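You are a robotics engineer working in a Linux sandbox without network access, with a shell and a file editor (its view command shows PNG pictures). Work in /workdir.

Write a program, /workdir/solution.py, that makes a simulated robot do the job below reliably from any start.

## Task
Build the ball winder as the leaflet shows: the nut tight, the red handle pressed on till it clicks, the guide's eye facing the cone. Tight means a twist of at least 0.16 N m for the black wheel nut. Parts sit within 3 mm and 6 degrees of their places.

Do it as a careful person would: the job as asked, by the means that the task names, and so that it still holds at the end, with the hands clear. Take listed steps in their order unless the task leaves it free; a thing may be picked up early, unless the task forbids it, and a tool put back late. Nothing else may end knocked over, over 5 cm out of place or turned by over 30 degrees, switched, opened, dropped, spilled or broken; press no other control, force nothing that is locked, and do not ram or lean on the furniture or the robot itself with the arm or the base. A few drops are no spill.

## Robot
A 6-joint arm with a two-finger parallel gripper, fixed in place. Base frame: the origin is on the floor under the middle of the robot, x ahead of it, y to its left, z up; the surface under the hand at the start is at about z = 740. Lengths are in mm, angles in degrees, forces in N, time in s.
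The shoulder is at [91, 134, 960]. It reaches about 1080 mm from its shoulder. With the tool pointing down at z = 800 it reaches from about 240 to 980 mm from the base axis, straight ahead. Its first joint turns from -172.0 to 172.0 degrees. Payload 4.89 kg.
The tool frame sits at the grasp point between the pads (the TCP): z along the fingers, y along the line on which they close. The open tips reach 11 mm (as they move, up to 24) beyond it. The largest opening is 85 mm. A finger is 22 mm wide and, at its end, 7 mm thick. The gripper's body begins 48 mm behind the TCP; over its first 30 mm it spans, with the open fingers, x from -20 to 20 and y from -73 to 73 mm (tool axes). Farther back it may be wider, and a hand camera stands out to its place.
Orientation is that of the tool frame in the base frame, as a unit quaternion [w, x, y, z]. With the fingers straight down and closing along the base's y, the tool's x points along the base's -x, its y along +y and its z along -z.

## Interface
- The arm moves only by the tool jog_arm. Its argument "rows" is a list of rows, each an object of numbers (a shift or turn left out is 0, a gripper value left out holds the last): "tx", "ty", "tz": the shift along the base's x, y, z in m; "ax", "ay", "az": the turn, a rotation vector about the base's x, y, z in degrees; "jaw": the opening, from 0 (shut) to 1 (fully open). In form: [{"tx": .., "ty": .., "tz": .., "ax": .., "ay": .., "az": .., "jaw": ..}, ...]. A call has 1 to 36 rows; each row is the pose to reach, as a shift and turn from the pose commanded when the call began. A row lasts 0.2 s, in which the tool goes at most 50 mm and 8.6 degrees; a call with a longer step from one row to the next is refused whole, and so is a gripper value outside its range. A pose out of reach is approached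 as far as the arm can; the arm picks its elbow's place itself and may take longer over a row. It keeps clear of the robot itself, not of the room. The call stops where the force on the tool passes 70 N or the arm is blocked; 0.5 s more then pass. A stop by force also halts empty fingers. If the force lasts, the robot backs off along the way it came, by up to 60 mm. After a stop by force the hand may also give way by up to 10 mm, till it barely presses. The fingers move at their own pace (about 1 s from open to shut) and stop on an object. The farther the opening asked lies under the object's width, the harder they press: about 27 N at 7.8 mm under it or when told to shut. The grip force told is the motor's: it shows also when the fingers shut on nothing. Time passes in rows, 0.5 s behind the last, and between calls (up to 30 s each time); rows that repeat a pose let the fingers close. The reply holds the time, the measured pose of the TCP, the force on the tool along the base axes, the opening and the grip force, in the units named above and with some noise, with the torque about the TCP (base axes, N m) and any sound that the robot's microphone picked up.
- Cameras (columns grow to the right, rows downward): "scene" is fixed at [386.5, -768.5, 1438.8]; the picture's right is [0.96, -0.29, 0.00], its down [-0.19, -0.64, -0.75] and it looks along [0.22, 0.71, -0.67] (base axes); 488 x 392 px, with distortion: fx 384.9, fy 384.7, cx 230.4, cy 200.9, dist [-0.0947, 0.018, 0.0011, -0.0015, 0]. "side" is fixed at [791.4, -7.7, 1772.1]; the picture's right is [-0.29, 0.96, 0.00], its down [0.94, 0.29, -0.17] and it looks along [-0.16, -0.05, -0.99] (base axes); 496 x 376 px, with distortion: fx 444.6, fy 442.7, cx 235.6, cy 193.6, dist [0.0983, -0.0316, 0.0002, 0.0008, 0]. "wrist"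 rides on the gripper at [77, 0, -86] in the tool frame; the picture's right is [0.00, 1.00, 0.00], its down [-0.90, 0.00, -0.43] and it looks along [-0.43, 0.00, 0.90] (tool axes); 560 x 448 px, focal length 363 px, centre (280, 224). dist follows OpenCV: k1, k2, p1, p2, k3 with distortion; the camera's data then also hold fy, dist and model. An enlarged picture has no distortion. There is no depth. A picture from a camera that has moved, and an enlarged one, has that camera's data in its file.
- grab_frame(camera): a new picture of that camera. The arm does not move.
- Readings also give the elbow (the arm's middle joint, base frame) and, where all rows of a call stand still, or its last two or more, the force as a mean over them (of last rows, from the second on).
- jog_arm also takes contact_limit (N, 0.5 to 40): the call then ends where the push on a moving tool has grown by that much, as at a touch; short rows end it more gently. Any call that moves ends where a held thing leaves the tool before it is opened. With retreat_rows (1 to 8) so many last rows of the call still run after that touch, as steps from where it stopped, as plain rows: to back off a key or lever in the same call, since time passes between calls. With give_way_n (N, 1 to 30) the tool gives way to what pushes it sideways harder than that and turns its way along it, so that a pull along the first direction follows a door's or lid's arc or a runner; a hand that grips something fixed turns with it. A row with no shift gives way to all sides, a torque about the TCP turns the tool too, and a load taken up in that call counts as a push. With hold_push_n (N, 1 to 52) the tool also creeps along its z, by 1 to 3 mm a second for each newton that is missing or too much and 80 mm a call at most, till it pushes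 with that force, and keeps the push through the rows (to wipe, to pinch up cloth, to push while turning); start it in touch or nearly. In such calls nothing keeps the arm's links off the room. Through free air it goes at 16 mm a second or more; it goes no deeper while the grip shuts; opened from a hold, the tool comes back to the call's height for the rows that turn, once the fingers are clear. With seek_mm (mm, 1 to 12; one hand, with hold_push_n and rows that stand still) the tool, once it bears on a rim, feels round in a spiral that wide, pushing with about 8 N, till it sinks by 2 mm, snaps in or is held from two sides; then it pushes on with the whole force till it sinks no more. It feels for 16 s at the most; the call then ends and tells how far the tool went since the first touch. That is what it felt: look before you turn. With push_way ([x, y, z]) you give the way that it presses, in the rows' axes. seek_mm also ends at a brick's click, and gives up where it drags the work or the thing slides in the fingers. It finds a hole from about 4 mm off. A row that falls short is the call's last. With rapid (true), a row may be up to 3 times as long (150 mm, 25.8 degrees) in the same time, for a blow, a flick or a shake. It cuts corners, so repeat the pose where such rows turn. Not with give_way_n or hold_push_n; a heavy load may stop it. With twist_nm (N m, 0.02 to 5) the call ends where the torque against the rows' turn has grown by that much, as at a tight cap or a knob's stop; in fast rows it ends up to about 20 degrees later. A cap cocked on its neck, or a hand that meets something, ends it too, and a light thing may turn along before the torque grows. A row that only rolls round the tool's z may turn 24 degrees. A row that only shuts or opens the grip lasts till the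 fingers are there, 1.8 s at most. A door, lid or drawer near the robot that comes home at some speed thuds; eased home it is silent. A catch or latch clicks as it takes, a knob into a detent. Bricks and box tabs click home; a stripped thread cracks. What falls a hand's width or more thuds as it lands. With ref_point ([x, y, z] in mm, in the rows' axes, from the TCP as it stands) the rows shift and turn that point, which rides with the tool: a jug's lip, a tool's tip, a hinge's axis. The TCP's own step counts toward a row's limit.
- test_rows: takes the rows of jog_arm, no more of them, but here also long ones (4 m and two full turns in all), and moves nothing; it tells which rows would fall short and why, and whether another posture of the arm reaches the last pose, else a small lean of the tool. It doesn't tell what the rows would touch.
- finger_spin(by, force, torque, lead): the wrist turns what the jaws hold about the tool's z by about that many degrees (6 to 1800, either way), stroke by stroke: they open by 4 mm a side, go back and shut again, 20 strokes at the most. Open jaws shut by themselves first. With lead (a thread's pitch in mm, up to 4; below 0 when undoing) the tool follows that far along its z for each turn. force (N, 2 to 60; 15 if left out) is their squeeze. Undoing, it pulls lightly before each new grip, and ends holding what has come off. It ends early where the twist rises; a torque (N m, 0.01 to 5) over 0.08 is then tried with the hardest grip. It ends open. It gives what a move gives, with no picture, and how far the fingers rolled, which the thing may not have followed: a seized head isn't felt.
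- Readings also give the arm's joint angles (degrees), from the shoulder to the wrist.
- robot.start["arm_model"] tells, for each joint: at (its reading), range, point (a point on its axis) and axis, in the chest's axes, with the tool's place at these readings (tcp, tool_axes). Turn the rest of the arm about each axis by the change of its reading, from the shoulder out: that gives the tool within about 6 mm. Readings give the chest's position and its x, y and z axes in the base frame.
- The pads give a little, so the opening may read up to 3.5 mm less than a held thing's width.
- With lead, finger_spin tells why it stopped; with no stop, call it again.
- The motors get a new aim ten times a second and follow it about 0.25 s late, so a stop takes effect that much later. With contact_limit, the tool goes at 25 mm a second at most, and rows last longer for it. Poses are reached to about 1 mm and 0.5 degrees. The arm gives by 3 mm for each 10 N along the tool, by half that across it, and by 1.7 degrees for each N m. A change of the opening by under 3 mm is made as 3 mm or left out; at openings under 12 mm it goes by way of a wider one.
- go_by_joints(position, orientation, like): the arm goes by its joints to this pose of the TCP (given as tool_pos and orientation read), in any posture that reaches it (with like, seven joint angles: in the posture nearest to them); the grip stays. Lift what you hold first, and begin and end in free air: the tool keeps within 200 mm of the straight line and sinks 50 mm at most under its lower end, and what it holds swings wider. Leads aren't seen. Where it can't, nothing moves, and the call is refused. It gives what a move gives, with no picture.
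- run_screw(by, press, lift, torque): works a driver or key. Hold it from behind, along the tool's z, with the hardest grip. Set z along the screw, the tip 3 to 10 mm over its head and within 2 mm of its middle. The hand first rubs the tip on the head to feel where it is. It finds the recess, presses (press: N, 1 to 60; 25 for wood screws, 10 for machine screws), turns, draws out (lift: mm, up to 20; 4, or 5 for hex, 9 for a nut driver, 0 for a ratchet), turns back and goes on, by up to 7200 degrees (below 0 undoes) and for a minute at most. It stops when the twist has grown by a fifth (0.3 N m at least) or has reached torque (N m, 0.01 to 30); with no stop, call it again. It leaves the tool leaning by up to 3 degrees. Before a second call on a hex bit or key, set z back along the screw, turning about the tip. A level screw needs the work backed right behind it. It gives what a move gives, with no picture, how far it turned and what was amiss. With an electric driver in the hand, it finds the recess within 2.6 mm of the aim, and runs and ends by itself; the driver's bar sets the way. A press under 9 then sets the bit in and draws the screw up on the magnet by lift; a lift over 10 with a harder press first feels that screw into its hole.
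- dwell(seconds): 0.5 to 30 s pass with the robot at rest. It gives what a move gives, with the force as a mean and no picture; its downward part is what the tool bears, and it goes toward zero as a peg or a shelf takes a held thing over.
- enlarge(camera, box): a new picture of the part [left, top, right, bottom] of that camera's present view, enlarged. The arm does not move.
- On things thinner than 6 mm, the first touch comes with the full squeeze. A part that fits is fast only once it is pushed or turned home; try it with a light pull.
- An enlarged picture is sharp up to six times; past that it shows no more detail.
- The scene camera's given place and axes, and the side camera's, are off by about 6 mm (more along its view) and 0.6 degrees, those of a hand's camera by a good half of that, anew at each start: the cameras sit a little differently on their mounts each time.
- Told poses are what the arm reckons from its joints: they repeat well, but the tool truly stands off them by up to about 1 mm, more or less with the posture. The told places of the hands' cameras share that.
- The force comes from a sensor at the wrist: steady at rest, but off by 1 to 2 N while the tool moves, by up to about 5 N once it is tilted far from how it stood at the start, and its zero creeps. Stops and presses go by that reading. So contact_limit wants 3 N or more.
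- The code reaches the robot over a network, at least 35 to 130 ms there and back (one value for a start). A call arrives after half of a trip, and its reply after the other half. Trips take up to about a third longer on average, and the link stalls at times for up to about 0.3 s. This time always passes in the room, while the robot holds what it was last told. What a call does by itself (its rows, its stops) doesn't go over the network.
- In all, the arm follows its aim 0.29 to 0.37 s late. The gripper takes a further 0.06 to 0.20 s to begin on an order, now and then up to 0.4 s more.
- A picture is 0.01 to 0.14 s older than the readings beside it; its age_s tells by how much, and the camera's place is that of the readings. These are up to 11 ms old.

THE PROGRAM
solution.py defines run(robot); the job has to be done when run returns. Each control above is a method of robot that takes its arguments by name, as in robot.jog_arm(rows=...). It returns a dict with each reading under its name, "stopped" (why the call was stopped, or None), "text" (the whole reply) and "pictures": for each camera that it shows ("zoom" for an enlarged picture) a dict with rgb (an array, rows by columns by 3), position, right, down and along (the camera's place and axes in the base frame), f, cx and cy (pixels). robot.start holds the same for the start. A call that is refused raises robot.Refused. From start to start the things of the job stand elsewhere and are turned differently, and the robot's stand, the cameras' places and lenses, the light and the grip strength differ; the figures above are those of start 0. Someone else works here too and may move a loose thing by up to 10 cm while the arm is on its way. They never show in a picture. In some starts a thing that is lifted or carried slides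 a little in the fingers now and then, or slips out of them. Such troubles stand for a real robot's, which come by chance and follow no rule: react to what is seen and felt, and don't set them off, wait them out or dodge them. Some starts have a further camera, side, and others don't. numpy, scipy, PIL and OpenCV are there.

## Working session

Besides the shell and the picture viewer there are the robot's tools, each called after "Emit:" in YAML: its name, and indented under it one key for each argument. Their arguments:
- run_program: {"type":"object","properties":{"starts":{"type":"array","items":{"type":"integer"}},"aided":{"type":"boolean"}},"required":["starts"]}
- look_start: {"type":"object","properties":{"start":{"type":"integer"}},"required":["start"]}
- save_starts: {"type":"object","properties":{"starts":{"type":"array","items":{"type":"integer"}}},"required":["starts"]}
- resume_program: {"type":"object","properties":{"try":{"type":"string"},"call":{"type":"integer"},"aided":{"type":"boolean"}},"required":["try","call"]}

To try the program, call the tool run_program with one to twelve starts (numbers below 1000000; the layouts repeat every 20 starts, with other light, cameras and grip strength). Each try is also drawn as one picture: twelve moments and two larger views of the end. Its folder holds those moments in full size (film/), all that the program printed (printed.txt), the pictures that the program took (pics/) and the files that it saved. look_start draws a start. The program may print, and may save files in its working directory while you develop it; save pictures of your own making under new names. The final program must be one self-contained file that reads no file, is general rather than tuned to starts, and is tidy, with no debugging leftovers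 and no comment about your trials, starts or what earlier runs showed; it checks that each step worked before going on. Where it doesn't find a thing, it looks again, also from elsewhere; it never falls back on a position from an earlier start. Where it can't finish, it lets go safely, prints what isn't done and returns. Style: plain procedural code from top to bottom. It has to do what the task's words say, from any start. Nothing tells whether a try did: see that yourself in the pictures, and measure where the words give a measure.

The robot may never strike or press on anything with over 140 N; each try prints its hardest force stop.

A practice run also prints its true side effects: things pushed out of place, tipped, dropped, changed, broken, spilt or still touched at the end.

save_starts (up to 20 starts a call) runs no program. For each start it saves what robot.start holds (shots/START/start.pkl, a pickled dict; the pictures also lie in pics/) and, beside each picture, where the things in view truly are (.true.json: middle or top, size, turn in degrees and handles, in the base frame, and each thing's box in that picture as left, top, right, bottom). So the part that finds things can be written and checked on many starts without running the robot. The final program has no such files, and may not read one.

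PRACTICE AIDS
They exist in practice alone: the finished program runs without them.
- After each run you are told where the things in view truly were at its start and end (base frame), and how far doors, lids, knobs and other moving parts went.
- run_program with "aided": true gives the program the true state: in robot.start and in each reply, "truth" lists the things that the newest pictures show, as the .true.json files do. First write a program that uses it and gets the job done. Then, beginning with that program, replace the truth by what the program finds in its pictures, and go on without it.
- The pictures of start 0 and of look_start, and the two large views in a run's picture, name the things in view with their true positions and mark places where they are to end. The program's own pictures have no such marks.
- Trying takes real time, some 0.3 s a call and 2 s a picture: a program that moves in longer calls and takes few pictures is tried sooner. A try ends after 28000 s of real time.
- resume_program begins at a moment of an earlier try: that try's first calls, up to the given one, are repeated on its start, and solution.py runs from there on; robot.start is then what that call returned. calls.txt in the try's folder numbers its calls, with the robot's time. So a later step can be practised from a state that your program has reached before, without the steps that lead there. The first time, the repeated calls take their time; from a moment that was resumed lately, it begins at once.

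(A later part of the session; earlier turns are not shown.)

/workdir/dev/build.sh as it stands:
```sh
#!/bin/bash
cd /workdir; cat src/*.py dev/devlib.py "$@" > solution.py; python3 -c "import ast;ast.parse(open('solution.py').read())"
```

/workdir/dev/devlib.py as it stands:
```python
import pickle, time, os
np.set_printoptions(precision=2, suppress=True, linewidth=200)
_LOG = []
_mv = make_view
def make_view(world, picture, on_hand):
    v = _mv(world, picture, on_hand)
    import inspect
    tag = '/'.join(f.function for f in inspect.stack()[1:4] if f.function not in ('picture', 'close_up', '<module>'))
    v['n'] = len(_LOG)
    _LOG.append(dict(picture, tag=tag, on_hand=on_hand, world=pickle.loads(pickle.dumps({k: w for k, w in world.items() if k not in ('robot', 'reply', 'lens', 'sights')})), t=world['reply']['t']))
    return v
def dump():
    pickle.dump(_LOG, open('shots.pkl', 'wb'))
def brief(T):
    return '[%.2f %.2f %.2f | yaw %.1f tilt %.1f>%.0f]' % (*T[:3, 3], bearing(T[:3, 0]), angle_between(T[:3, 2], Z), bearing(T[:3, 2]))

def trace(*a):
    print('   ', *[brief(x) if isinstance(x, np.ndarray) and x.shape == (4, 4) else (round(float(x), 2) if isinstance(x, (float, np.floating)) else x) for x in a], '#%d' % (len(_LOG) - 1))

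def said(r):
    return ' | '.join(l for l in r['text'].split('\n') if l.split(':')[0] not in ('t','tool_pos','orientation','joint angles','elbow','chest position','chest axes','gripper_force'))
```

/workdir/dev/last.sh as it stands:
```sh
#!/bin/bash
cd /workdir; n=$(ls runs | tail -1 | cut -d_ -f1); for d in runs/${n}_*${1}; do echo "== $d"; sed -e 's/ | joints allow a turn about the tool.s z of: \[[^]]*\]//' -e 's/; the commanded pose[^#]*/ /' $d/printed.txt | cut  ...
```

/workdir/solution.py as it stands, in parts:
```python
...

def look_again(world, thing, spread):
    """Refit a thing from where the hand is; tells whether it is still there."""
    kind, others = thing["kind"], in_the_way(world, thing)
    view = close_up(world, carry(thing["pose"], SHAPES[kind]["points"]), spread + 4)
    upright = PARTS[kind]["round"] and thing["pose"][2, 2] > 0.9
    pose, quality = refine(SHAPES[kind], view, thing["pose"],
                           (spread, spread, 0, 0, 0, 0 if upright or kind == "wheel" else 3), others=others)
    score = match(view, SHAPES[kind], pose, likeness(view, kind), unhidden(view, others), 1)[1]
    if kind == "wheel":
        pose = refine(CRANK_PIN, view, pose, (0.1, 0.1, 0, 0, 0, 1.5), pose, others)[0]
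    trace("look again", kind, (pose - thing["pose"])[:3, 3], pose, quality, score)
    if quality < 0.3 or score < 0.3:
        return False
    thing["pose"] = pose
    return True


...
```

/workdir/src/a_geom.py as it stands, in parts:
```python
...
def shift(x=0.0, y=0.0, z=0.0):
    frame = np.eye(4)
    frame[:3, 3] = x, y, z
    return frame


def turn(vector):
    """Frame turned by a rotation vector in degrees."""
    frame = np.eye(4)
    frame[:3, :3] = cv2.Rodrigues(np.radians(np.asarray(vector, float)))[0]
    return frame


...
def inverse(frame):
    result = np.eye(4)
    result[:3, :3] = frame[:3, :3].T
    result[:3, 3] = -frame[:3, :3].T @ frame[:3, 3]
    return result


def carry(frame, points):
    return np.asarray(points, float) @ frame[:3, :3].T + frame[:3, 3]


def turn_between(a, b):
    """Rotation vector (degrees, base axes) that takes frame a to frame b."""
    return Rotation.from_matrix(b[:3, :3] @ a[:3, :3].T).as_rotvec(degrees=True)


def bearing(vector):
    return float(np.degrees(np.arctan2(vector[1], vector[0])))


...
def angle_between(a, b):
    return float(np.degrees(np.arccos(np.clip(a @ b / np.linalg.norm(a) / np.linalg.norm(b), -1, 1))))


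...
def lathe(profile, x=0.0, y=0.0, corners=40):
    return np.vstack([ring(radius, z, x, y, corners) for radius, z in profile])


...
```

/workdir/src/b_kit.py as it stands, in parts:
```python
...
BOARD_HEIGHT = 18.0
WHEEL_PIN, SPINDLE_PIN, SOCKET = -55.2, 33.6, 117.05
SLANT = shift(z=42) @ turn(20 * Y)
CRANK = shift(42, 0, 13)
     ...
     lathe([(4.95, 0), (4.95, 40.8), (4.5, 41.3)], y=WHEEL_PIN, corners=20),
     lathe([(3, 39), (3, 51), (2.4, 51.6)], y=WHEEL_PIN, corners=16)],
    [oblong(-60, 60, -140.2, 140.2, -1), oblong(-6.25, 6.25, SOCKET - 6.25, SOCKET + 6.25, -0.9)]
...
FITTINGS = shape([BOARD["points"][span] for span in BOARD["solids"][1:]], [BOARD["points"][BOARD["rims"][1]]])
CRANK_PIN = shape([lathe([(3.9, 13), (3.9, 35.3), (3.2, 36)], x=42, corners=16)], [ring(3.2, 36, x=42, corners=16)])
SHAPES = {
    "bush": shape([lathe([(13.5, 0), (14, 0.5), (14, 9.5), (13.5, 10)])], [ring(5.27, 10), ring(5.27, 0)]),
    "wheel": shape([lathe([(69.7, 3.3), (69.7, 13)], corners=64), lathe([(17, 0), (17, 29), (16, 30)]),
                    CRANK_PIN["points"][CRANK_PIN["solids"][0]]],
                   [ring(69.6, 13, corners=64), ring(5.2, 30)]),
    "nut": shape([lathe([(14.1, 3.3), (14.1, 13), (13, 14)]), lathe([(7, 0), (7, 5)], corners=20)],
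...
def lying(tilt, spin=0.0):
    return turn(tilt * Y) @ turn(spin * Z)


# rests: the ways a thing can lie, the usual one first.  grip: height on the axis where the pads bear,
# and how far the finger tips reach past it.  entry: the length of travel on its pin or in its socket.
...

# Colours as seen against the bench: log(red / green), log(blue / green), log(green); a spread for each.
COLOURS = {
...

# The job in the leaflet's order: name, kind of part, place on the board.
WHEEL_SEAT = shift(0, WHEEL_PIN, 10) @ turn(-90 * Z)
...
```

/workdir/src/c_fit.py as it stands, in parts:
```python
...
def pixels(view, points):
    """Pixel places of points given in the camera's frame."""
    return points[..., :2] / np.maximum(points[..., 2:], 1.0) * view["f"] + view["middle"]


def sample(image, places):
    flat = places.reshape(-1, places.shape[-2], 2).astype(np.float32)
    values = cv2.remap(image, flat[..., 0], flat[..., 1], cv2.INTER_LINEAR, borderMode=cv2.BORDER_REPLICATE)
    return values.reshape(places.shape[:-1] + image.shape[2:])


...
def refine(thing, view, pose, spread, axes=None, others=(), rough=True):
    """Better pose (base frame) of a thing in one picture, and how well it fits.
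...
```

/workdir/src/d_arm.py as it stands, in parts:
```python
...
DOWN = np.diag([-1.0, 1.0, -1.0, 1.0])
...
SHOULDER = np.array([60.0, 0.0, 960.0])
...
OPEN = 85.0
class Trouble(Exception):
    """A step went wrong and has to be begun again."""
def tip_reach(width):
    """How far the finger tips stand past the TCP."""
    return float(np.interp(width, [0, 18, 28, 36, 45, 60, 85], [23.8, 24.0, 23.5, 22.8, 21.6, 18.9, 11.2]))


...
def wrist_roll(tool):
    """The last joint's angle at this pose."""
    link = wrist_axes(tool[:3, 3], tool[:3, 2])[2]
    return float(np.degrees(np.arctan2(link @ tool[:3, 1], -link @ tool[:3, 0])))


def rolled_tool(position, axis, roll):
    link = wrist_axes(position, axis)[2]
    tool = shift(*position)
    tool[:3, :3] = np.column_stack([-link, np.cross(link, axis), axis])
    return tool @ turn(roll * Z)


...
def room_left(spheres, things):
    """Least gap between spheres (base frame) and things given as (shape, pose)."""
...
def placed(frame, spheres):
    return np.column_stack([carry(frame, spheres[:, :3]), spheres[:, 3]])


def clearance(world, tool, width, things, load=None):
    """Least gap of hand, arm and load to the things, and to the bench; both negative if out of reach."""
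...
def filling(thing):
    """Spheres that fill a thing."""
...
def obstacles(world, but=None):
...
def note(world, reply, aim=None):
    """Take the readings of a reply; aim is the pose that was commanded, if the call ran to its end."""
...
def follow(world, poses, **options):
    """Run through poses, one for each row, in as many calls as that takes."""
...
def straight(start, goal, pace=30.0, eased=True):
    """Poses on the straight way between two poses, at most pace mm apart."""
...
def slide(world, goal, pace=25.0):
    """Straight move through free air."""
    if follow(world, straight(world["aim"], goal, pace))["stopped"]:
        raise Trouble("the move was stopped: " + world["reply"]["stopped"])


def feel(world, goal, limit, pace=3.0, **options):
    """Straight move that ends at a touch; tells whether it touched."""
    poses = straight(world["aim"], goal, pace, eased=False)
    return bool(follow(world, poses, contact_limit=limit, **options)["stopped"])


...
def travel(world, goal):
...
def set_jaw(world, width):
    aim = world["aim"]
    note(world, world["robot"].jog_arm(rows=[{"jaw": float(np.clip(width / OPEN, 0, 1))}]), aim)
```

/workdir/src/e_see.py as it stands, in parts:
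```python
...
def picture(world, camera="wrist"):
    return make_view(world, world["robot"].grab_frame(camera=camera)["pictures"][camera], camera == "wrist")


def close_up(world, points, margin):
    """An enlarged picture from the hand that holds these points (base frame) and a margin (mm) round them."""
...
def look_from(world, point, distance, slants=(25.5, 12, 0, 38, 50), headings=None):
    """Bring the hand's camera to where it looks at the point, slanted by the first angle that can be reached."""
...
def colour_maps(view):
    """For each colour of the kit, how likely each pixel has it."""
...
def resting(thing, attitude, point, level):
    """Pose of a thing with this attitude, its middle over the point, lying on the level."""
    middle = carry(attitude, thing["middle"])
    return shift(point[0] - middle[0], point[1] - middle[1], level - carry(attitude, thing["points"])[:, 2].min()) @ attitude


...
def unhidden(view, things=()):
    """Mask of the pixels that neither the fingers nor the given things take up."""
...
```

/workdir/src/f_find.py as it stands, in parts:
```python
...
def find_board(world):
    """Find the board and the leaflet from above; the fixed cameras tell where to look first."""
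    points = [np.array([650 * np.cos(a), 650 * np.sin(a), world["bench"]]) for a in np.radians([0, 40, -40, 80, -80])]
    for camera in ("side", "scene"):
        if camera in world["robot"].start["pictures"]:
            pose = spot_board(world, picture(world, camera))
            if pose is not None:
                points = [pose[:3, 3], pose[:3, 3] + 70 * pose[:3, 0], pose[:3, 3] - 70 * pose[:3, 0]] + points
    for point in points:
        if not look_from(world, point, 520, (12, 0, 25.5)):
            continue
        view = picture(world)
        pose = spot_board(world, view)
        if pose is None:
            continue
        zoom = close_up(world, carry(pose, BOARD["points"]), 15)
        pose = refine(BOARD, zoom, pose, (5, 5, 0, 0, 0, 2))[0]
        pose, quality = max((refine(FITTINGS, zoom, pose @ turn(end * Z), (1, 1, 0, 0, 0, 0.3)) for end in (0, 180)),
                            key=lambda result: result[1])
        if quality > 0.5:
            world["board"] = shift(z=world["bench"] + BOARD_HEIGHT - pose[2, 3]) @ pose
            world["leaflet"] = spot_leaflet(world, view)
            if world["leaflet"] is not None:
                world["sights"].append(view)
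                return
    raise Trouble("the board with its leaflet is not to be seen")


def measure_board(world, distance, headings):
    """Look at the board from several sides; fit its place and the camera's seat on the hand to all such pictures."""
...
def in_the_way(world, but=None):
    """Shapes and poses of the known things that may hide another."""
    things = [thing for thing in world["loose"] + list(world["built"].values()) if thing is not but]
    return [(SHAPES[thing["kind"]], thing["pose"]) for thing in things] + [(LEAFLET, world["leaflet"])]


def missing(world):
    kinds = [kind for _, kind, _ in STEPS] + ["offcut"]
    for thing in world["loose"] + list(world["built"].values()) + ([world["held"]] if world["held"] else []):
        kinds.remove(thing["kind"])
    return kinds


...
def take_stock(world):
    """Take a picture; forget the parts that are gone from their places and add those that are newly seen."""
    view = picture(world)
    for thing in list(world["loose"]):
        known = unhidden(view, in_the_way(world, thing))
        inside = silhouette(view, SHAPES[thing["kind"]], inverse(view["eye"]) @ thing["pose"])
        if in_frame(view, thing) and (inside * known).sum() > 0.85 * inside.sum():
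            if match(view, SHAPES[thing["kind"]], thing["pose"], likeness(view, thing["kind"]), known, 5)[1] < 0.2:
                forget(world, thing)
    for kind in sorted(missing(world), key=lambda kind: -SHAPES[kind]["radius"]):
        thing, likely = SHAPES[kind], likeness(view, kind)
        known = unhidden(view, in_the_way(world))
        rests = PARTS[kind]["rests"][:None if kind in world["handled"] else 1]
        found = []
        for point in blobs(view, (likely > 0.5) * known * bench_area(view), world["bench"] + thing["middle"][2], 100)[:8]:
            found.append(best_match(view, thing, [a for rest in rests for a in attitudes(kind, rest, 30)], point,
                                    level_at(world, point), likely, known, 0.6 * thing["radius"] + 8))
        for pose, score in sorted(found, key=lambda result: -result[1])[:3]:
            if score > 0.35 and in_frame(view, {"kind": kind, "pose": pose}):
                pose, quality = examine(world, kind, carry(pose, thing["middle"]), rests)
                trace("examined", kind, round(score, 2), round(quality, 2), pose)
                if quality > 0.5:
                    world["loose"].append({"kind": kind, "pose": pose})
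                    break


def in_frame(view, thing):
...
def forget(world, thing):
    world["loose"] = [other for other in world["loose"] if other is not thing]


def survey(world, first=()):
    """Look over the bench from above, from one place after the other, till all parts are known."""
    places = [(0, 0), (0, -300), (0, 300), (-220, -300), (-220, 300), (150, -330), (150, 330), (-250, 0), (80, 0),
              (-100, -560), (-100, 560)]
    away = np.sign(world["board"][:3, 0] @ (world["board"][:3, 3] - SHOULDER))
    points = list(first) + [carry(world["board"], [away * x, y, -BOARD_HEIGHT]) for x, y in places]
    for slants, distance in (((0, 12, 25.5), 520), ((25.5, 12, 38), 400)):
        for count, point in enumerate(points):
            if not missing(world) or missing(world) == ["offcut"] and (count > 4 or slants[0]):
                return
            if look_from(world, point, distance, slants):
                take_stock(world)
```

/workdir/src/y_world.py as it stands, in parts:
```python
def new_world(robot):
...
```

```bash
cd /workdir; python3 - <<'E'
s=open('src/b_kit.py').read()
a=s.index('# rests: the ways'); b=s.index('# Colours as seen')
s=s[:a]+'''# rests: the ways a thing can lie, the usual one first.  zone: the stretch of its axis where the pads may bear,
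# width: its width there.  entry: how far above its seat it is clear of its pin or socket.
PARTS = {
    "bush": {"colours": ["brass"], "rests": [lying(0), lying(90)], "round": True,
             "width": 28, "zone": (2, 10), "entry": 34},
    "wheel": {"colours": ["beech"], "rests": [lying(0)], "round": False,
              "width": 34, "zone": (15.5, 30), "entry": 43},
    "nut": {"colours": ["black"], "rests": [lying(0), lying(90), lying(180)], "round": True,
            "width": 28, "zone": (4, 14), "entry": 12},
    "spindle": {"colours": ["walnut"], "rests": [lying(0)] + [lying(90, a) for a in range(0, 360, 45)], "round": False,
                "width": 36, "zone": (15, 36), "entry": 24},
    "cone": {"colours": ["cream"], "rests": [lying(0), lying(103)], "round": True,
             "width": 35, "zone": (30, 60), "entry": 30},
    "handle": {"colours": ["red"], "rests": [lying(88), lying(0), lying(180)], "round": True,
               "width": 22, "zone": (7, 30), "entry": 23},
    "guide": {"colours": ["beech", "blue"], "rests": [lying(0), lying(90), lying(87, 90)], "round": False,
              "width": 18, "zone": (60, 82), "entry": 14},
    "offcut": {"colours": ["pine", "cream"], "rests": [lying(0)], "round": False},
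}

'''+s[b:]
a=s.index("# The job in the leaflet")
s=s[:a]+'''# The job in the leaflet's order: name, kind of part, what it goes on, and its place there.
STEPS = [
    ("spindle's bush", "bush", "board", shift(0, SPINDLE_PIN, 0)),
    ("wheel's bush", "bush", "board", shift(0, WHEEL_PIN, 0)),
    ("wheel", "wheel", "board", shift(0, WHEEL_PIN, 10) @ turn(-90 * Z)),
    ("nut", "nut", "board", shift(0, WHEEL_PIN, 41.3)),
    ("spindle", "spindle", "board", shift(0, SPINDLE_PIN, 10) @ turn(90 * Z)),
    ("cone", "cone", "spindle", SLANT),
    ("handle", "handle", "wheel", CRANK),
    ("guide", "guide", "board", shift(0, SOCKET, -14) @ turn(90 * Z)),
]


'''
s=s.replace("lathe([(3, 39), (3, 51), (2.4, 51.6)]","lathe([(3, 39), (3, 51.4), (2.4, 52)]")
open('src/b_kit.py','w').write(s)
s=open('src/f_find.py').read()
s=s.replace("[kind for _, kind, _ in STEPS]","[step[1] for step in STEPS]")
s=s.replace('''                    world["loose"].append({"kind": kind, "pose": pose})
                    break
''','''                    world["loose"].append({"kind": kind, "pose": pose})
                    break
    return view
''')
s=s.replace('''    away = np.sign(world["board"][:3, 0] @ (world["board"][:3, 3] - SHOULDER))
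    points = list(first) + [carry(world["board"], [away * x, y, -BOARD_HEIGHT]) for x, y in places]
''','''    points = list(first) + [bench_point(world, x, y) for x, y in places]
''')
s=s.replace('''def survey(''','''def bench_point(world, behind, along):
    """The point on the bench so far behind the board's middle, seen from the robot, and so far along the board."""
    away = np.sign(world["board"][:3, 0] @ (world["board"][:3, 3] - SHOULDER))
    return carry(world["board"], [away * behind, along, -BOARD_HEIGHT])


def survey(''')
s=s.replace("if quality > 0.5:\n                    world[\"loose\"]","if quality > 0.45:\n                    world[\"loose\"]")
s+='''def look_again(world, thing, spread):
    """Refit a thing from where the hand is; tells whether it is still there."""
    kind, others = thing["kind"], in_the_way(world, thing) + [(FITTINGS, world["board"])]
    view = close_up(world, carry(thing["pose"], SHAPES[kind]["points"]), spread + 4)
    turning = 0 if kind == "wheel" or PARTS[kind]["round"] and abs(thing["pose"][2, 2]) > 0.9 else 3
    pose, quality = refine(SHAPES[kind], view, thing["pose"], (spread, spread, 0, 0, 0, turning),
                           shift(*thing["pose"][:3, 3]), others)
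    if kind == "wheel":
        pose = refine(CRANK_PIN, view, pose, (0.1, 0.1, 0, 0, 0, 1.5), pose, others)[0]
    trace("look again", kind, (pose - thing["pose"])[:3, 3], pose, quality)
    if quality > 0.5:
        thing["pose"] = pose
    return quality > 0.5


'''
open('src/f_find.py','w').write(s)
E
cat > src/g_grip.py <<'E'
# ---------------------------------------------------------------- gripping

LEANS = (0, 15, -15, 30, -30, 45, -45, 60, -60, 90, -90)


def tilt_of(pose):
    return angle_between(pose[:3, 2], Z)


def grip_pose(thing, spin, lean):
    """The tool's pose in a part's frame: the pads bear on both sides of its axis, their corners clear below."""
    part, pose = PARTS[thing["kind"]], thing["pose"]
    floor, top = part["zone"]
    slant = np.radians(abs(lean))
    if tilt_of(pose) < 45:
        aside = min(11 * np.cos(slant), max(3.0, (top - floor - 5) / max(np.tan(slant), 1e-3)))
    else:
        below = carry(pose, (floor + 11) * Z)[2] - carry(pose, SHAPES[thing["kind"]]["points"])[:, 2].min()
        aside = 22 * np.cos(slant) - min(below - 2.2, 11.0)
    corner = turn(spin * Z) @ shift(np.copysign(aside, lean), 0, floor) @ turn(lean * Y)
    return corner @ shift(-np.copysign(11, lean), 0, tip_reach(part["width"])) @ DOWN


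def way_in(kind, grip):
    """How far the tool has to draw back along its axis to be clear of the part."""
    ahead = carry(inverse(grip), SHAPES[kind]["points"])
    return tip_reach(PARTS[kind]["width"]) - ahead[np.abs(ahead[:, 0]) < 25, 2].min() + 14


def hand_room(world, kind, pose, grip, opening, things, rise):
    """Least gap round the hand as it comes to a part or leaves it, and as it lifts or lowers the part."""
    tool, width = pose @ grip, PARTS[kind]["width"]
    if abs(tool[2, 1]) > 0.36 or tool[2, 2] > -0.45:
        return -1.0
    own, back = things + [(SHAPES[kind], pose)], way_in(kind, grip)
    gap, low = clearance(world, tool, opening, own)
    if min(gap, low) < 0.8:
        return -1.0
    gaps = [gap] + [clearance(world, tool @ shift(z=-share * back), opening, own)[0] for share in (0.25, 0.6, 1)]
    gaps += [clearance(world, shift(*share * rise) @ tool, width, things)[0] for share in (0, 0.5, 1)]
    return min(gaps)


def plan_grip(world, thing, seat, rise, leans=LEANS):
    """The most upright grip that can take the thing up and lower it onto the seat; None if there is none."""
    kind, things = thing["kind"], obstacles(world, thing)
    part = PARTS[kind]
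    spins = (90, 270) if kind == "guide" else range(0, 360, 15)
    others = [(SHAPES[other["kind"]], other["pose"]) for other in world["loose"] if other is not thing]
    if min(room_left(placed(shift(*share * rise) @ seat, filling(SHAPES[kind])), others) for share in (0, 0.5, 1)) < 2:
        return None

    def merit(pose, grip, opening, way):
        gap = hand_room(world, kind, pose, grip, opening, things, way)
        return -np.inf if gap < 1.2 else min(gap, 4.0) - abs(wrist_roll(pose @ grip)) / 200

    def cost(lean):
        return max(abs(tilt_of(pose) - abs(lean)) for pose in (thing["pose"], seat)) / 20

    best = (-np.inf, None)
    for lean in sorted(leans, key=cost):
        if best[0] > 3.5 - cost(lean) or cost(lean) > 3.1:
            break
        grips = [grip_pose(thing, spin, lean) for spin in spins]
        ends = [merit(seat, grip, part["width"] + 9, rise) for grip in grips]
        for opening, penalty in ((part["width"] + 15, 0), (part["width"] + 8, 1)):
            for k, grip in enumerate(grips):
                end = int(np.argmax(ends)) if part["round"] else k
                if ends[end] > -np.inf and abs((thing["pose"] @ grip)[2, 1]) < 0.14:
                    value = (merit(thing["pose"], grip, opening, 40 * Z) + ends[end]) / 2 - penalty - cost(lean)
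                    if value > best[0]:
                        best = (value, {"grip": grip, "opening": opening, "spin": spins[k] - spins[end], "lean": lean})
    return best[1]


def take_hold(world, thing, plan):
    """Look at a part once more from close by, then go in and grip it."""
    kind, grip = thing["kind"], plan["grip"]
    back = way_in(kind, grip)
    trace("PLAN", kind, plan["opening"], plan["spin"], plan["lean"], thing["pose"] @ grip)
    set_jaw(world, plan["opening"])
    travel(world, thing["pose"] @ grip @ shift(z=-back))
    world["last"] = thing["pose"][:3, 3]
    there = look_again(world, thing, 2.5)
    tool = thing["pose"] @ grip
    forget(world, thing)
    if not there:
        raise Trouble(f"the {kind} is not where it was")
    near = tool @ shift(z=8 - back)
    if follow(world, straight(world["aim"], near, 4, False) + straight(near, tool, 4), contact_limit=6)["stopped"]:
        trace("stopped", said(world["reply"]))
        slide(world, tool @ shift(z=-back))
        raise Trouble(f"the fingers met something on the way to the {kind}")
    set_jaw(world, 0)
    world["handled"].add(kind)
    world["held"] = {"kind": kind, "from": thing["pose"] @ turn(plan["spin"] * Z), "grip": inverse(world["tool"]) @ thing["pose"]}
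    trace("gripped", kind, world["width"], world["reply"]["gripper_force"], world["held"]["grip"])
    world["held"]["grip"] = shift(y=-world["held"]["grip"][1, 3]) @ world["held"]["grip"] @ turn(plan["spin"] * Z)
    if abs(world["width"] - PARTS[kind]["width"]) > 4:
        let_go(world)
        raise Trouble(f"the grip on the {kind} is wrong")


def check_grip(world):
    """Measure how the held part sits in the fingers; tells whether it has slid."""
    held = world["held"]
    thing = SHAPES[held["kind"]]
    view = close_up(world, carry(world["tool"] @ held["grip"], thing["points"]), 10)
    pose, axes = world["tool"] @ held["grip"], world["tool"] @ shift(z=15)
    still, fit = refine(thing, view, pose, (0.25, 0.3, 0.25, 0.2, 0.2, 0.2), axes, rough=False)
    moved, better = refine(thing, view, pose, (4, 0.4, 4, 0.5, 6, 0.5), axes)
    for p, q in ((still, fit), (moved, better)):
        grip = inverse(world["tool"]) @ p
        trace("in hand", (grip - held["grip"])[:3, 3], turn_between(held["grip"], grip), q, world["width"])
    if max(fit, better) < 0.5:
        raise Trouble(f"the {held['kind']} does not sit right in the fingers")
    slid = better > fit + 0.08
    held["grip"] = inverse(world["tool"]) @ (moved if slid else still)
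    return slid


def let_go(world):
    """Open the fingers and draw them back from the part."""
    held = world["held"]
    set_jaw(world, max(world["width"], PARTS[held["kind"]]["width"]) + 9)
    world["held"] = None
    slide(world, world["aim"] @ shift(z=-way_in(held["kind"], inverse(held["grip"]))), 12)


def set_down(world, rest):
    """Stand or lay the held part on the bench."""
    held = world["held"]
    travel(world, shift(z=16) @ rest @ inverse(held["grip"]))
    feel(world, shift(z=-10) @ rest @ inverse(held["grip"]), 5, 2.0)
    thing = {"kind": held["kind"], "pose": rest}
    world["last"] = rest[:3, 3]
    let_go(world)
    if look_again(world, thing, 2.5):
        world["loose"].append(thing)


def free_places(world):
    """The roomiest points of bare bench between the robot and the board."""
    if not look_from(world, bench_point(world, -190, 0), 520, (0, 12, 25.5)):
        return []
    view = take_stock(world)
    bare = cv2.medianBlur(np.uint8(colour_maps(view)["bench"] > 0.3), 5) * unhidden(view)
    room = cv2.distanceTransform(np.pad(bare[1:-1, 1:-1], 1), cv2.DIST_L2, 3) * 520 / view["f"]
    points = np.array([bench_point(world, x, y) for x in range(-260, -99, 20) for y in range(-340, 341, 20)])
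    rooms = sample(room, pixels(view, carry(inverse(view["eye"]), points)))[:]
    places = []
    for k in np.argsort(-rooms):
        if rooms[k] > 55 and all(np.linalg.norm(points[k] - point) > 110 for point, _ in places):
            places.append((points[k], rooms[k]))
    return places[:4]


def make_room(world, thing, seat, rise, leans):
    """Move the part, or else a neighbour of it or of its seat, to a free place, so that the part can be fitted."""
    places = free_places(world)

    def nearness(other):
        return min(np.linalg.norm((other["pose"] - pose)[:2, 3]) for pose in (thing["pose"], seat))

    movers = sorted((other for other in world["loose"] if other["kind"] != "offcut"), key=nearness)
    for mover in [other for other in movers if nearness(other) < 200]:
        kind, rest = mover["kind"], PARTS[mover["kind"]]["rests"][0]
        without = dict(world, loose=[other for other in world["loose"] if other is not mover])
        for point, room in places:
            for heading in bearing(point - SHOULDER) + np.array([180, 90, -90, 0]):
                moved = {"kind": kind, "pose": resting(SHAPES[kind], turn(heading * Z) @ rest, point, world["bench"])}
                plan = room > SHAPES[kind]["radius"] + 10 and plan_grip(world, mover, moved["pose"], 30 * Z)
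                trial = dict(without, loose=without["loose"] + [moved])
                if plan and (mover is not thing or plan_grip(trial, moved, seat, rise, leans)):
                    take_hold(world, mover, plan)
                    return set_down(world, moved["pose"])
    raise Trouble(f"there is no way to grip the {thing['kind']}")


E
cat > src/h_job.py <<'E'
# ---------------------------------------------------------------- the steps


def touch(world, point, reach=8.0):
    """Lower the shut finger tips onto something at this point; its height, or None if they meet nothing."""
    things, choices = obstacles(world), []
    for roll in range(-150, 151, 30):
        tool = rolled_tool(point + (tip_reach(0) + reach) * Z, -Z, roll)
        choices.append((min(clearance(world, tool, 0, things)[0], reach - 1) - 0.005 * abs(roll), tool))
    gap, tool = max(choices, key=lambda choice: choice[0])
    if gap < 2:
        return None
    set_jaw(world, 0)
    travel(world, tool)
    return world["tool"][2, 3] - tip_reach(0) if feel(world, shift(z=-2 * reach) @ tool, 4, 1.5) else None


def level_board(world):
    """Feel the board's height, which the pictures tell only roughly."""
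    for spot in ([0, -100, 0], [0, 75, 0]):
        height = touch(world, carry(world["board"], spot))
        if height is not None:
            rise = height - world["board"][2, 3]
            world["bench"] += rise
            for pose in [world["board"], world["leaflet"]] + [thing["pose"] for thing in world["loose"]]:
                pose[2, 3] += rise
            trace("board height", height)
            return slide(world, shift(z=60) @ world["aim"])


def fetch(world, kind, seat):
    """Get a part into the hand, gripped so that it can go onto the seat."""
    rise, leans = (PARTS[kind]["entry"] + 10) * seat[:3, 2], (0,) if kind == "nut" else LEANS
    for _ in range(4):
        if set(missing(world)) - {"offcut"}:
            set_jaw(world, OPEN)
            survey(world, [world["last"]])
        things = [thing for thing in world["loose"] if thing["kind"] == kind]
        if not things:
            raise Trouble(f"no {kind} is to be seen")
        for thing in things:
            plan = plan_grip(world, thing, seat, rise, leans)
            if plan:
                return take_hold(world, thing, plan)
        set_jaw(world, OPEN)
        make_room(world, things[0], seat, rise, leans)
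    raise Trouble(f"the {kind} can't be gripped")


def height_over(world, seat):
    return (inverse(seat) @ world["tool"] @ world["held"]["grip"])[2, 3]


def lower_onto(world, seat, home):
    """Bring the held part over its pin or socket and lower it till it is within home mm of its seat."""
    held = world["held"]
    entry = PARTS[held["kind"]]["entry"]
    travel(world, seat @ shift(z=entry + 10) @ inverse(held["grip"]))
    for _ in range(3):
        if check_grip(world):
            slide(world, seat @ shift(z=entry + 7) @ inverse(held["grip"]), 5)
            check_grip(world)
        over, end = (seat @ shift(z=z) @ inverse(held["grip"]) for z in (entry + 3, -2))
        follow(world, straight(world["aim"], over, 3, False) + straight(over, end, 3, False), contact_limit=6)
        trace("down", inverse(seat) @ world["tool"] @ held["grip"], said(world["reply"]))
        if height_over(world, seat) > home:
            note(world, world["robot"].jog_arm(rows=[{}], hold_push_n=10, seek_mm=3, push_way=(-seat[:3, 2]).tolist()))
            trace("seek", inverse(seat) @ world["tool"] @ held["grip"], said(world["reply"]))
        if height_over(world, seat) <= home:
            return
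        slide(world, shift(*(entry + 10 - height_over(world, seat)) * seat[:3, 2]) @ world["aim"], 6)
    raise Trouble(f"the {held['kind']} does not go onto its place")


def tighten(world):
    """Run the nut down, then try it with a twist."""
    for _ in range(8):
        reply = note(world, world["robot"].finger_spin(by=1800, force=15, torque=0.24, lead=1.0))
        trace("spin", world["tool"], said(reply))
        if reply["stopped"]:
            set_jaw(world, 0)
            before = world["tool"]
            reply = note(world, world["robot"].jog_arm(rows=[{"az": -0.6 * k} for k in range(1, 13)], twist_nm=0.2))
            trace("twist", turn_between(before, world["tool"]), said(reply))
            if reply["stopped"]:
                return
    raise Trouble("the nut does not get tight")


def press_handle(world, seat):
    height = touch(world, carry(seat, [0, 0, 55]))
    trace("handle top", height - seat[2, 3])
    for limit in (10, 20, 30, 40):
        feel(world, shift(z=-25) @ world["aim"], limit, 1.5)
        trace("press", limit, world["tool"][2, 3] - tip_reach(0) - seat[2, 3], said(world["reply"]), list(world["reply"]))
    slide(world, shift(z=40) @ world["aim"])
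    set_jaw(world, 60)


def build(world, name, kind, base, place):
    seat = (world["board"] if base == "board" else world["built"][base]["pose"]) @ place
    fetch(world, kind, seat)
    lower_onto(world, seat, {"nut": 7.5, "handle": 12}.get(kind, 2.0))
    if kind == "nut":
        tighten(world)
    if kind == "guide":
        reply = note(world, world["robot"].jog_arm(rows=[{}] * 10, hold_push_n=20, push_way=[0, 0, -1]))
        trace("push", inverse(seat) @ world["tool"] @ world["held"]["grip"], said(reply))
    let_go(world)
    thing = world["built"][name] = {"kind": kind, "pose": seat}
    if kind == "handle":
        picture(world)
        press_handle(world, seat)
    look_again(world, thing, 1.0)


E
cat > src/z_run.py <<'E'
def run(robot):
    world = new_world(robot)
    find_board(world)
    measure_board(world, 280, (0, 120, -120))
    survey(world)
    level_board(world)
    set_jaw(world, OPEN)
    measure_board(world, 185, (-140, -50, 40, 130))
    for name, kind, base, place in STEPS:
        for _ in range(3):
            try:
                build(world, name, kind, base, place)
                break
            except Trouble as trouble:
                print(f"{name}: {trouble}")
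                trace(said(world["reply"]))
                if world["held"]:
                    picture(world)
                    if world["width"] < 8:
                        world["held"] = None
                        world["last"] = world["tool"][:3, 3] * [1, 1, 0] + world["bench"] * Z
                    else:
                        set_down(world, world["held"]["from"])
        else:
            return
    slide(world, shift(z=120) @ world["aim"])
    picture(world)
E
cat >> dev/devlib.py <<'E'
_run = run
def run(robot):
    try:
        _run(robot)
    finally:
        dump()
E
dev/build.sh
```

```text
(no output)
```

Emit:
run_program:
  starts: [0]

```text
start 0: the program ran to its end; ended at 643 s after 213 calls; force stops 0; side effects: none; picture: runs/013_start0/film.png
truly, at the start (base frame, mm): brass bush middle [578.0, 59.0, 745.0], turned 63.0 degrees; brass bush middle [583.0, -23.0, 745.0], turned -66.0 degrees; drive wheel middle [716.0, -284.0, 758.0], turned -77.0 degrees; slanted spindle head middle [692.0, 194.0, 776.0], turned 133.0 degrees; winding cone middle [774.0, 204.0, 783.0], turned -100.0 degrees; yarn guide middle [565.0, -362.0, 796.0], turned 37.0 degrees; black wheel nut middle [545.0, -132.0, 747.0], turned -123.0 degrees; red crank handle middle [509.0, -428.0, 752.0], turned -106.0 degrees; ball winder leaflet middle [991.0, -3.0, 873.0], turned -85.0 degrees
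truly, at the end (base frame, mm): brass bush middle [734.0, -31.0, 763.0], turned 63.0 degrees; brass bush middle [734.0, -120.0, 763.0], turned -64.0 degrees; drive wheel middle [734.0, -120.0, 786.0], turned -89.0 degrees; slanted spindle head middle [734.0, -31.0, 804.0], turned -92.0 degrees; winding cone middle [734.0, -16.0, 850.0], turned -103.0 degrees; yarn guide middle [734.0, 52.0, 800.0], turned 89.0 degrees; black wheel nut middle [734.0, -120.0, 806.0], turned -101.0 degrees; red crank handle middle [735.0, -162.0, 808.0], turned -101.0 degrees; ball winder leaflet middle [991.0, -3.0, 873.0], turned -85.0 degrees
-170.0] | stopped in row 9: the force on the tool changed by as much as was asked; the commanded pose now lies on the row's line, as far along as the tool got #63
    seek [-0.48 -0.27 2.01 | yaw 0.3 tilt 0.8>-151] ft_force: [-0.7, 5.4, 8.0] | mean force: [0.92, 0.76, 7.87] | moment: [0.34, 0.33, -0.02] | width: 17.9 | joints allow a turn about the tool's z of: [180.0, -170.0] | the tool went since the first touch: [1.3, -1.3, -2.0] #63
    in hand [ 0.09 -0.03 -0.07] [-0.09  0.13 -0.06] 0.72 17.9 #64
    in hand [ 1.8   0.35 -1.1 ] [-0.37  0.83 -0.1 ] 0.91 17.9 #64
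    in hand [ 0.01  0.04 -0.  ] [-0.03  0.01 -0.  ] 0.92 17.9 #65
    in hand [ 0.19  0.2  -0.07] [-0.15  0.06  0.02] 0.9 17.9 #65
    down [-1.91 -0.62 17.55 | yaw -0.5 tilt 0.6>32] ft_force: [1.6, -0.1, 0.6] | moment: [0.08, 0.18, 0.01] | width: 17.9 | joints allow a turn about the tool's z of: [180.0, -170.0] | stopped in row 4: the force on the tool changed by as much as was asked; the commanded pose now lies on the row's line, as far along as the tool got #65
    seek [0.39 1.69 3.22 | yaw 0.2 tilt 1.1>-23] ft_force: [0.4, 0.5, 0.1] | mean force: [1.14, 0.12, 7.03] | moment: [-0.02, 0.05, 0.06] | width: 17.9 | joints allow a turn about the tool's z of: [180.0, -170.0] | the tool went since the first touch: [-1.3, 3.1, -14.2] | stopped in row 1: it sank and bears again, or is held from two sides; the commanded pose is now the measured one #65
    in hand [-0.11  0.09 -0.07] [ 0.   -0.13  0.02] 0.91 17.9 #66
    in hand [-0.18 -0.   -0.85] [ 0.04 -0.53  0.12] 0.91 17.9 #66
    down [0.11 0.84 2.97 | yaw 0.1 tilt 0.3>-74] ft_force: [0.2, 1.1, -0.1] | moment: [-0.03, 0.31, 0.08] | width: 17.9 | joints allow a turn about the tool's z of: [180.0, -170.0] | stopped in row 10: the force on the tool changed by as much as was asked; the commanded pose now lies on the row's line, as far along as the tool got #66
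    seek [-0.31 -0.31 0.50 | yaw -0.4 tilt 0.7>-146] ft_force: [0.3, 6.6, 6.0] | mean force: [0.58, 0.98, 7.57] | moment: [0.26, 0.41, 0.03] | width: 17.9 | joints allow a turn about the tool's z of: [180.0, -170.0] | the tool went since the first touch: [1.1, -1.3, -2.5] #66
    push [-0.32 -1.12 -0.10 | yaw -0.9 tilt 0.7>-146] ft_force: [-1.5, 7.1, 19.7] | mean force: [-1.28, 7.21, 18.46] | moment: [0.28, 0.42, 0.04] | width: 17.9 | joints allow a turn about the tool's z of: [180.0, -170.0] #66
    look again guide [-0.67 -0.12  0.  ] [735.51 51.99 744.52 | yaw 89.2 tilt 0.0>-134] 0.87 #67
```

```bash
cd /workdir; dev/last.sh 0 500 | grep -v -e examined | sed -n '/PLAN nut/,$p'
```

```text
    PLAN nut 43 -15 0 [547.36 -130.79 768.02 | yaw 150.0 tilt 180.0>-162] #30
    look again nut [-0.02 -0.68  0.  ] [547.34 -131.47 740.52 | yaw 0.0 tilt 0.0>43] 0.91 #31
    gripped nut 27.9 27.3 [-0.11 0.20 27.47 | yaw 149.8 tilt 179.9>75] #31
    in hand [ 0.01 -0.02  0.12] [-0.01  0.02  0.  ] 0.94 27.9 #32
    in hand [-0.26 -0.02  0.44] [-0.08 -0.11  0.  ] 0.93 27.9 #32
    down [-0.19 0.19 5.99 | yaw 0.1 tilt 0.2>149] ft_force: [1.2, 0.0, 0.6] | moment: [-0.05, 0.07, 0.02] | width: 27.9 | stopped in row 8: the force on the tool changed by as much as was asked #32
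    spin [735.53 -119.87 831.00 | yaw 5.2 tilt 179.9>3] ft_force: [1.0, 0.5, 0.3] | mean force: [1.04, 0.59, 0.3] | moment: [-0.07, 0.14, 0.0] | width: 42.0 | fingers rolled: 1060.0 | strokes: 7 #32
    spin [735.73 -119.87 829.60 | yaw 5.3 tilt 179.0>-24] ft_force: [1.3, 0.4, 0.7] | mean force: [1.44, 0.44, 0.82] | moment: [-0.06, 0.17, 0.0] | width: 42.0 | fingers rolled: 900.0 | strokes: 6 #32
    spin [735.33 -119.97 829.70 | yaw 157.2 tilt 179.3>-2] ft_force: [0.4, 0.4, 0.6] | mean force: [0.58, 0.28, 0.79] | moment: [-0.07, 0.05, 0.0] | width: 41.6 | fingers rolled: 187.0 | strokes: 4 | stopped: the twist at the wrist rose to the torque asked for #32
    twist [ 0.  -0.  -0.7] ft_force: [0.1, 0.4, 0.8] | moment: [-0.09, 0.02, -0.01] | width: 27.6 | stopped in row 3: the torque grew by the amount asked #32
    look again nut [-0.06  0.24  0.  ] [735.77 -119.90 799.82 | yaw -0.1 tilt 0.0>-94] 0.82 #33
    PLAN spindle 51 0 0 [694.48 194.76 778.32 | yaw 132.9 tilt 180.0>133] #33
    look again spindle [-0.73 -0.17 -0.  ] [693.75 194.59 740.52 | yaw -46.8 tilt 0.0>-128] 0.85 #34
    gripped spindle 36.0 26.3 [-0.31 -0.01 37.60 | yaw -179.8 tilt 179.7>-50] #34
    in hand [-0.08  0.08  0.22] [0.01 0.18 0.  ] 0.77 36.0 #35
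    in hand [-0.54  0.08  1.19] [0.   0.93 0.02] 0.86 36.0 #35
    in hand [ 0.01 -0.    0.01] [ 0.01  0.02 -0.  ] 0.9 36.0 #36
    in hand [ 0.03 -0.01  0.  ] [ 0.02  0.04 -0.  ] 0.89 36.0 #36
    down [0.44 0.12 -0.88 | yaw -0.2 tilt 0.1>-136] ft_force: [0.3, 0.3, 2.9] | moment: [0.0, 0.13, 0.02] | width: 36.0 #36
    look again spindle [-0.01 -0.66  0.  ] [736.00 -32.00 768.52 | yaw 90.2 tilt 0.0>-148] 0.87 #37
    PLAN cone 50 -270 15 [782.23 205.26 795.48 | yaw -180.0 tilt 165.0>180] #37
    look again cone [-0.78 -0.94  0.  ] [775.52 204.32 740.52 | yaw -0.0 tilt 0.0>-23] 0.96 #38
    gripped cone 34.8 26.0 [-8.45 0.26 54.82 | yaw -179.8 tilt 164.7>-1] #38
    in hand [ 0.06  0.21 -0.21] [-0.08 -0.03 -0.02] 0.92 34.8 #39
    in hand [ 0.21  0.23 -0.86] [-0.06 -0.5   0.04] 0.97 34.8 #39
    down [0.31 -0.40 0.34 | yaw -0.1 tilt 0.3>149] ft_force: [1.2, 2.4, 3.8] | moment: [0.03, 0.27, -0.06] | width: 34.8 #39
    look again cone [0.26 0.7  0.  ] [736.26 -31.30 810.52 | yaw 90.2 tilt 20.0>90] 0.99 #40
    PLAN handle 37 15 90 [502.23 -426.65 785.41 | yaw -5.8 tilt 178.0>-6] #41
    look again handle [-0.02 -0.94 -0.  ] [485.47 -425.91 751.55 | yaw -5.8 tilt 88.0>-6] 0.99 #42
    gripped handle 0.0 17.0 [-18.28 -0.73 34.53 | yaw -119.6 tilt 89.8>-0] #42
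handle: the grip on the handle is wrong
    ft_force: [0.9, 0.5, -0.3] | moment: [-0.06, 0.12, 0.0] | width: 30.8 #42
    PLAN handle 37 -135 -30 [517.64 -434.16 764.67 | yaw 173.2 tilt 122.0>173] #44
    look again handle [-0.99  0.88 -0.  ] [484.20 -429.39 751.55 | yaw -6.8 tilt 88.0>-7] 1.0 #45
    gripped handle 22.8 26.1 [6.10 -0.19 35.13 | yaw 179.8 tilt 150.0>180] #45
    in hand [-0.72  0.05  0.08] [-0.05 -0.09  0.03] 1.0 22.8 #46
    in hand [-1.43  0.05  0.55] [-0.16 -2.42  0.11] 1.0 22.8 #46
    down [0.04 -0.12 1.88 | yaw 0.3 tilt 0.4>-120] ft_force: [-0.7, 0.5, 2.4] | moment: [-0.05, -0.04, -0.05] | width: 22.8 | stopped in row 13: the force on the tool changed by as much as was asked #46
    handle top 53.29 #47
    press 10 52.89 ft_force: [1.0, 0.0, 2.0] | moment: [0.0, 0.16, 0.02] | width: 0.0 | stopped in row 6: the force on the tool changed by as much as was asked #47
    press 20 51.49 ft_force: [0.5, 0.1, 3.9] | moment: [0.0, 0.09, 0.02] | width: 0.0 | heard: snap | stopped in row 10: the force on the tool changed by as much as was asked #47
    press 30 51.59 ft_force: [0.2, 0.7, 4.4] | moment: [-0.05, 0.07, 0.0] | width: 0.0 | stopped in row 12: the force on the tool changed by as much as was asked #47
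    press 40 51.59 ft_force: [1.0, -0.6, 5.3] | moment: [0.09, 0.0, -0.02] | width: 0.0 | stopped in row 16: the force on the tool changed by as much as was asked #47
    look again handle [1.54 0.38 0.  ] [737.56 -161.96 781.52 | yaw -89.8 tilt 0.0>-19] 0.99 #48
    PLAN guide 33 0 30 [573.25 -371.43 826.81 | yaw 124.1 tilt 150.0>124] #48
    look again guide [-0.11  0.18  0.  ] [566.40 -361.32 740.52 | yaw 36.5 tilt 0.0>140] 0.97 #49
    gripped guide 17.9 27.0 [-32.32 0.19 80.06 | yaw 90.0 tilt 150.2>-0] #49
guide: the move was stopped: stopped in row 15: the held thing left the tool 
    ft_force: [1.0, 0.1, 0.6] | moment: [0.01, 0.14, 0.07] | width: 0.0 | heard: thud | stopped in row 15: the held thing left the tool #49
    PLAN guide 33 0 30 [608.54 -291.10 826.81 | yaw 136.6 tilt 150.0>137] #52
    look again guide [0.08 0.01 0.  ] [599.90 -282.85 740.52 | yaw 46.4 tilt 0.0>-115] 0.97 #53
    gripped guide 17.9 26.9 [-32.48 -0.53 81.03 | yaw 89.8 tilt 150.1>0] #53
    in hand [-0.23  0.16 -0.04] [-0.    0.11  0.01] 0.6 17.9 #54
    in hand [-2.55  0.14  5.41] [-0.17 -0.52  0.18] 0.78 17.9 #54
    in hand [0.   0.02 0.02] [-0.02  0.    0.02] 0.78 17.9 #55
    in hand [-0.32  0.13  0.62] [-0.11  0.12  0.04] 0.79 17.9 #55
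    down [0.04 0.53 10.83 | yaw -0.1 tilt 0.1>-49] ft_force: [2.2, 0.2, 0.8] | moment: [0.03, 0.26, 0.05] | width: 17.9 | stopped in row 7: the force on the tool changed by as much as was asked #55
    seek [-0.55 -0.05 7.30 | yaw 1.4 tilt 0.2>172] ft_force: [0.3, 2.9, 8.3] | mean force: [1.3, 0.38, 7.57] | moment: [0.11, 0.32, 0.0] | width: 17.9 | the tool went since the first touch: [0.2, -0.7, -3.4] #55
    in hand [-0.28 -0.15 -0.39] [-0.06  0.1   0.03] 0.71 17.9 #56
    in hand [ 1.78 -0.03 -2.09] [-0.2   0.73  0.17] 0.77 17.9 #56
    down [-0.82 0.11 7.33 | yaw -0.7 tilt 0.3>-44] ft_force: [1.5, 0.0, 0.5] | moment: [0.11, 0.12, 0.02] | width: 17.9 | stopped in row 8: the force on the tool changed by as much as was asked #56
    seek [0.77 0.09 3.61 | yaw -1.7 tilt 0.6>-70] ft_force: [-2.1, -1.3, 11.1] | mean force: [1.04, 0.98, 7.67] | moment: [-0.08, 0.49, 0.14] | width: 17.9 | the tool went since the first touch: [0.8, 1.4, -3.8] #56
    in hand [ 0.18  0.2  -0.02] [-0.    0.11  0.04] 0.61 17.9 #57
    in hand [ 3.32  0.91 -4.1 ] [-0.28  1.06 -0.12] 0.83 17.9 #57
    in hand [0.23 0.11 0.06] [-0.11  0.12 -0.04] 0.8 17.9 #58
    in hand [ 0.92  0.82 -0.55] [-0.5   0.2  -0.13] 0.81 17.9 #58
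    down [0.64 -0.29 8.90 | yaw 0.3 tilt 0.2>136] ft_force: [0.6, 0.4, 0.7] | moment: [0.05, 0.35, 0.03] | width: 17.9 | stopped in row 7: the force on the tool changed by as much as was asked #58
    seek [1.84 -1.54 5.92 | yaw -0.7 tilt 0.1>112] ft_force: [-2.5, 0.1, 7.8] | mean force: [0.74, 1.16, 7.67] | moment: [-0.04, 0.48, 0.11] | width: 17.9 | the tool went since the first touch: [1.0, 1.3, -3.1] #58
guide: the guide does not go onto its place
    ft_force: [1.0, 0.6, -0.4] | moment: [-0.03, 0.18, 0.07] | width: 17.9 #58
    look again guide [-2.38  0.65  0.  ] [597.51 -282.20 740.52 | yaw 46.6 tilt 0.0>-129] 0.97 #60
    PLAN guide 33 0 30 [606.23 -290.45 826.81 | yaw 136.6 tilt 150.0>137] #60
    look again guide [-0.1   0.26  0.  ] [597.41 -281.94 740.52 | yaw 46.8 tilt 0.0>-135] 0.97 #61
    gripped guide 17.9 26.6 [-32.44 -0.15 80.24 | yaw 89.9 tilt 150.2>0] #61
    in hand [-0.15 -0.05 -0.29] [-0.11 -0.06 -0.01] 0.68 17.9 #62
    in hand [ 1.57 -0.02 -3.35] [-0.02 -0.35  0.04] 0.91 17.9 #62
    in hand [ 0.02  0.   -0.01] [-0.    0.01  0.01] 0.91 17.9 #63
    in hand [ 0.22  0.01 -0.45] [-0.01 -0.1   0.05] 0.88 17.9 #63
    down [0.01 0.65 3.93 | yaw 0.1 tilt 0.2>-159] ft_force: [1.1, 0.3, 0.2] | moment: [0.04, 0.28, 0.04] | width: 17.9 | stopped in row 9: the force on the tool changed by as much as was asked #63
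    seek [-0.48 -0.27 2.01 | yaw 0.3 tilt 0.8>-151] ft_force: [-0.7, 5.4, 8.0] | mean force: [0.92, 0.76, 7.87] | moment: [0.34, 0.33, -0.02] | width: 17.9 | the tool went since the first touch: [1.3, -1.3, -2.0] #63
    in hand [ 0.09 -0.03 -0.07] [-0.09  0.13 -0.06] 0.72 17.9 #64
    in hand [ 1.8   0.35 -1.1 ] [-0.37  0.83 -0.1 ] 0.91 17.9 #64
    in hand [ 0.01  0.04 -0.  ] [-0.03  0.01 -0.  ] 0.92 17.9 #65
    in hand [ 0.19  0.2  -0.07] [-0.15  0.06  0.02] 0.9 17.9 #65
    down [-1.91 -0.62 17.55 | yaw -0.5 tilt 0.6>32] ft_force: [1.6, -0.1, 0.6] | moment: [0.08, 0.18, 0.01] | width: 17.9 | stopped in row 4: the force on the tool changed by as much as was asked #65
    seek [0.39 1.69 3.22 | yaw 0.2 tilt 1.1>-23] ft_force: [0.4, 0.5, 0.1] | mean force: [1.14, 0.12, 7.03] | moment: [-0.02, 0.05, 0.06] | width: 17.9 | the tool went since the first touch: [-1.3, 3.1, -14.2] | stopped in row 1: it sank and bears again, or is held from two sides #65
    in hand [-0.11  0.09 -0.07] [ 0.   -0.13  0.02] 0.91 17.9 #66
    in hand [-0.18 -0.   -0.85] [ 0.04 -0.53  0.12] 0.91 17.9 #66
    down [0.11 0.84 2.97 | yaw 0.1 tilt 0.3>-74] ft_force: [0.2, 1.1, -0.1] | moment: [-0.03, 0.31, 0.08] | width: 17.9 | stopped in row 10: the force on the tool changed by as much as was asked #66
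    seek [-0.31 -0.31 0.50 | yaw -0.4 tilt 0.7>-146] ft_force: [0.3, 6.6, 6.0] | mean force: [0.58, 0.98, 7.57] | moment: [0.26, 0.41, 0.03] | width: 17.9 | the tool went since the first touch: [1.1, -1.3, -2.5] #66
    push [-0.32 -1.12 -0.10 | yaw -0.9 tilt 0.7>-146] ft_force: [-1.5, 7.1, 19.7] | mean force: [-1.28, 7.21, 18.46] | moment: [0.28, 0.42, 0.04] | width: 17.9 #66
    look again guide [-0.67 -0.12  0.  ] [735.51 51.99 744.52 | yaw 89.2 tilt 0.0>-134] 0.87 #67
```

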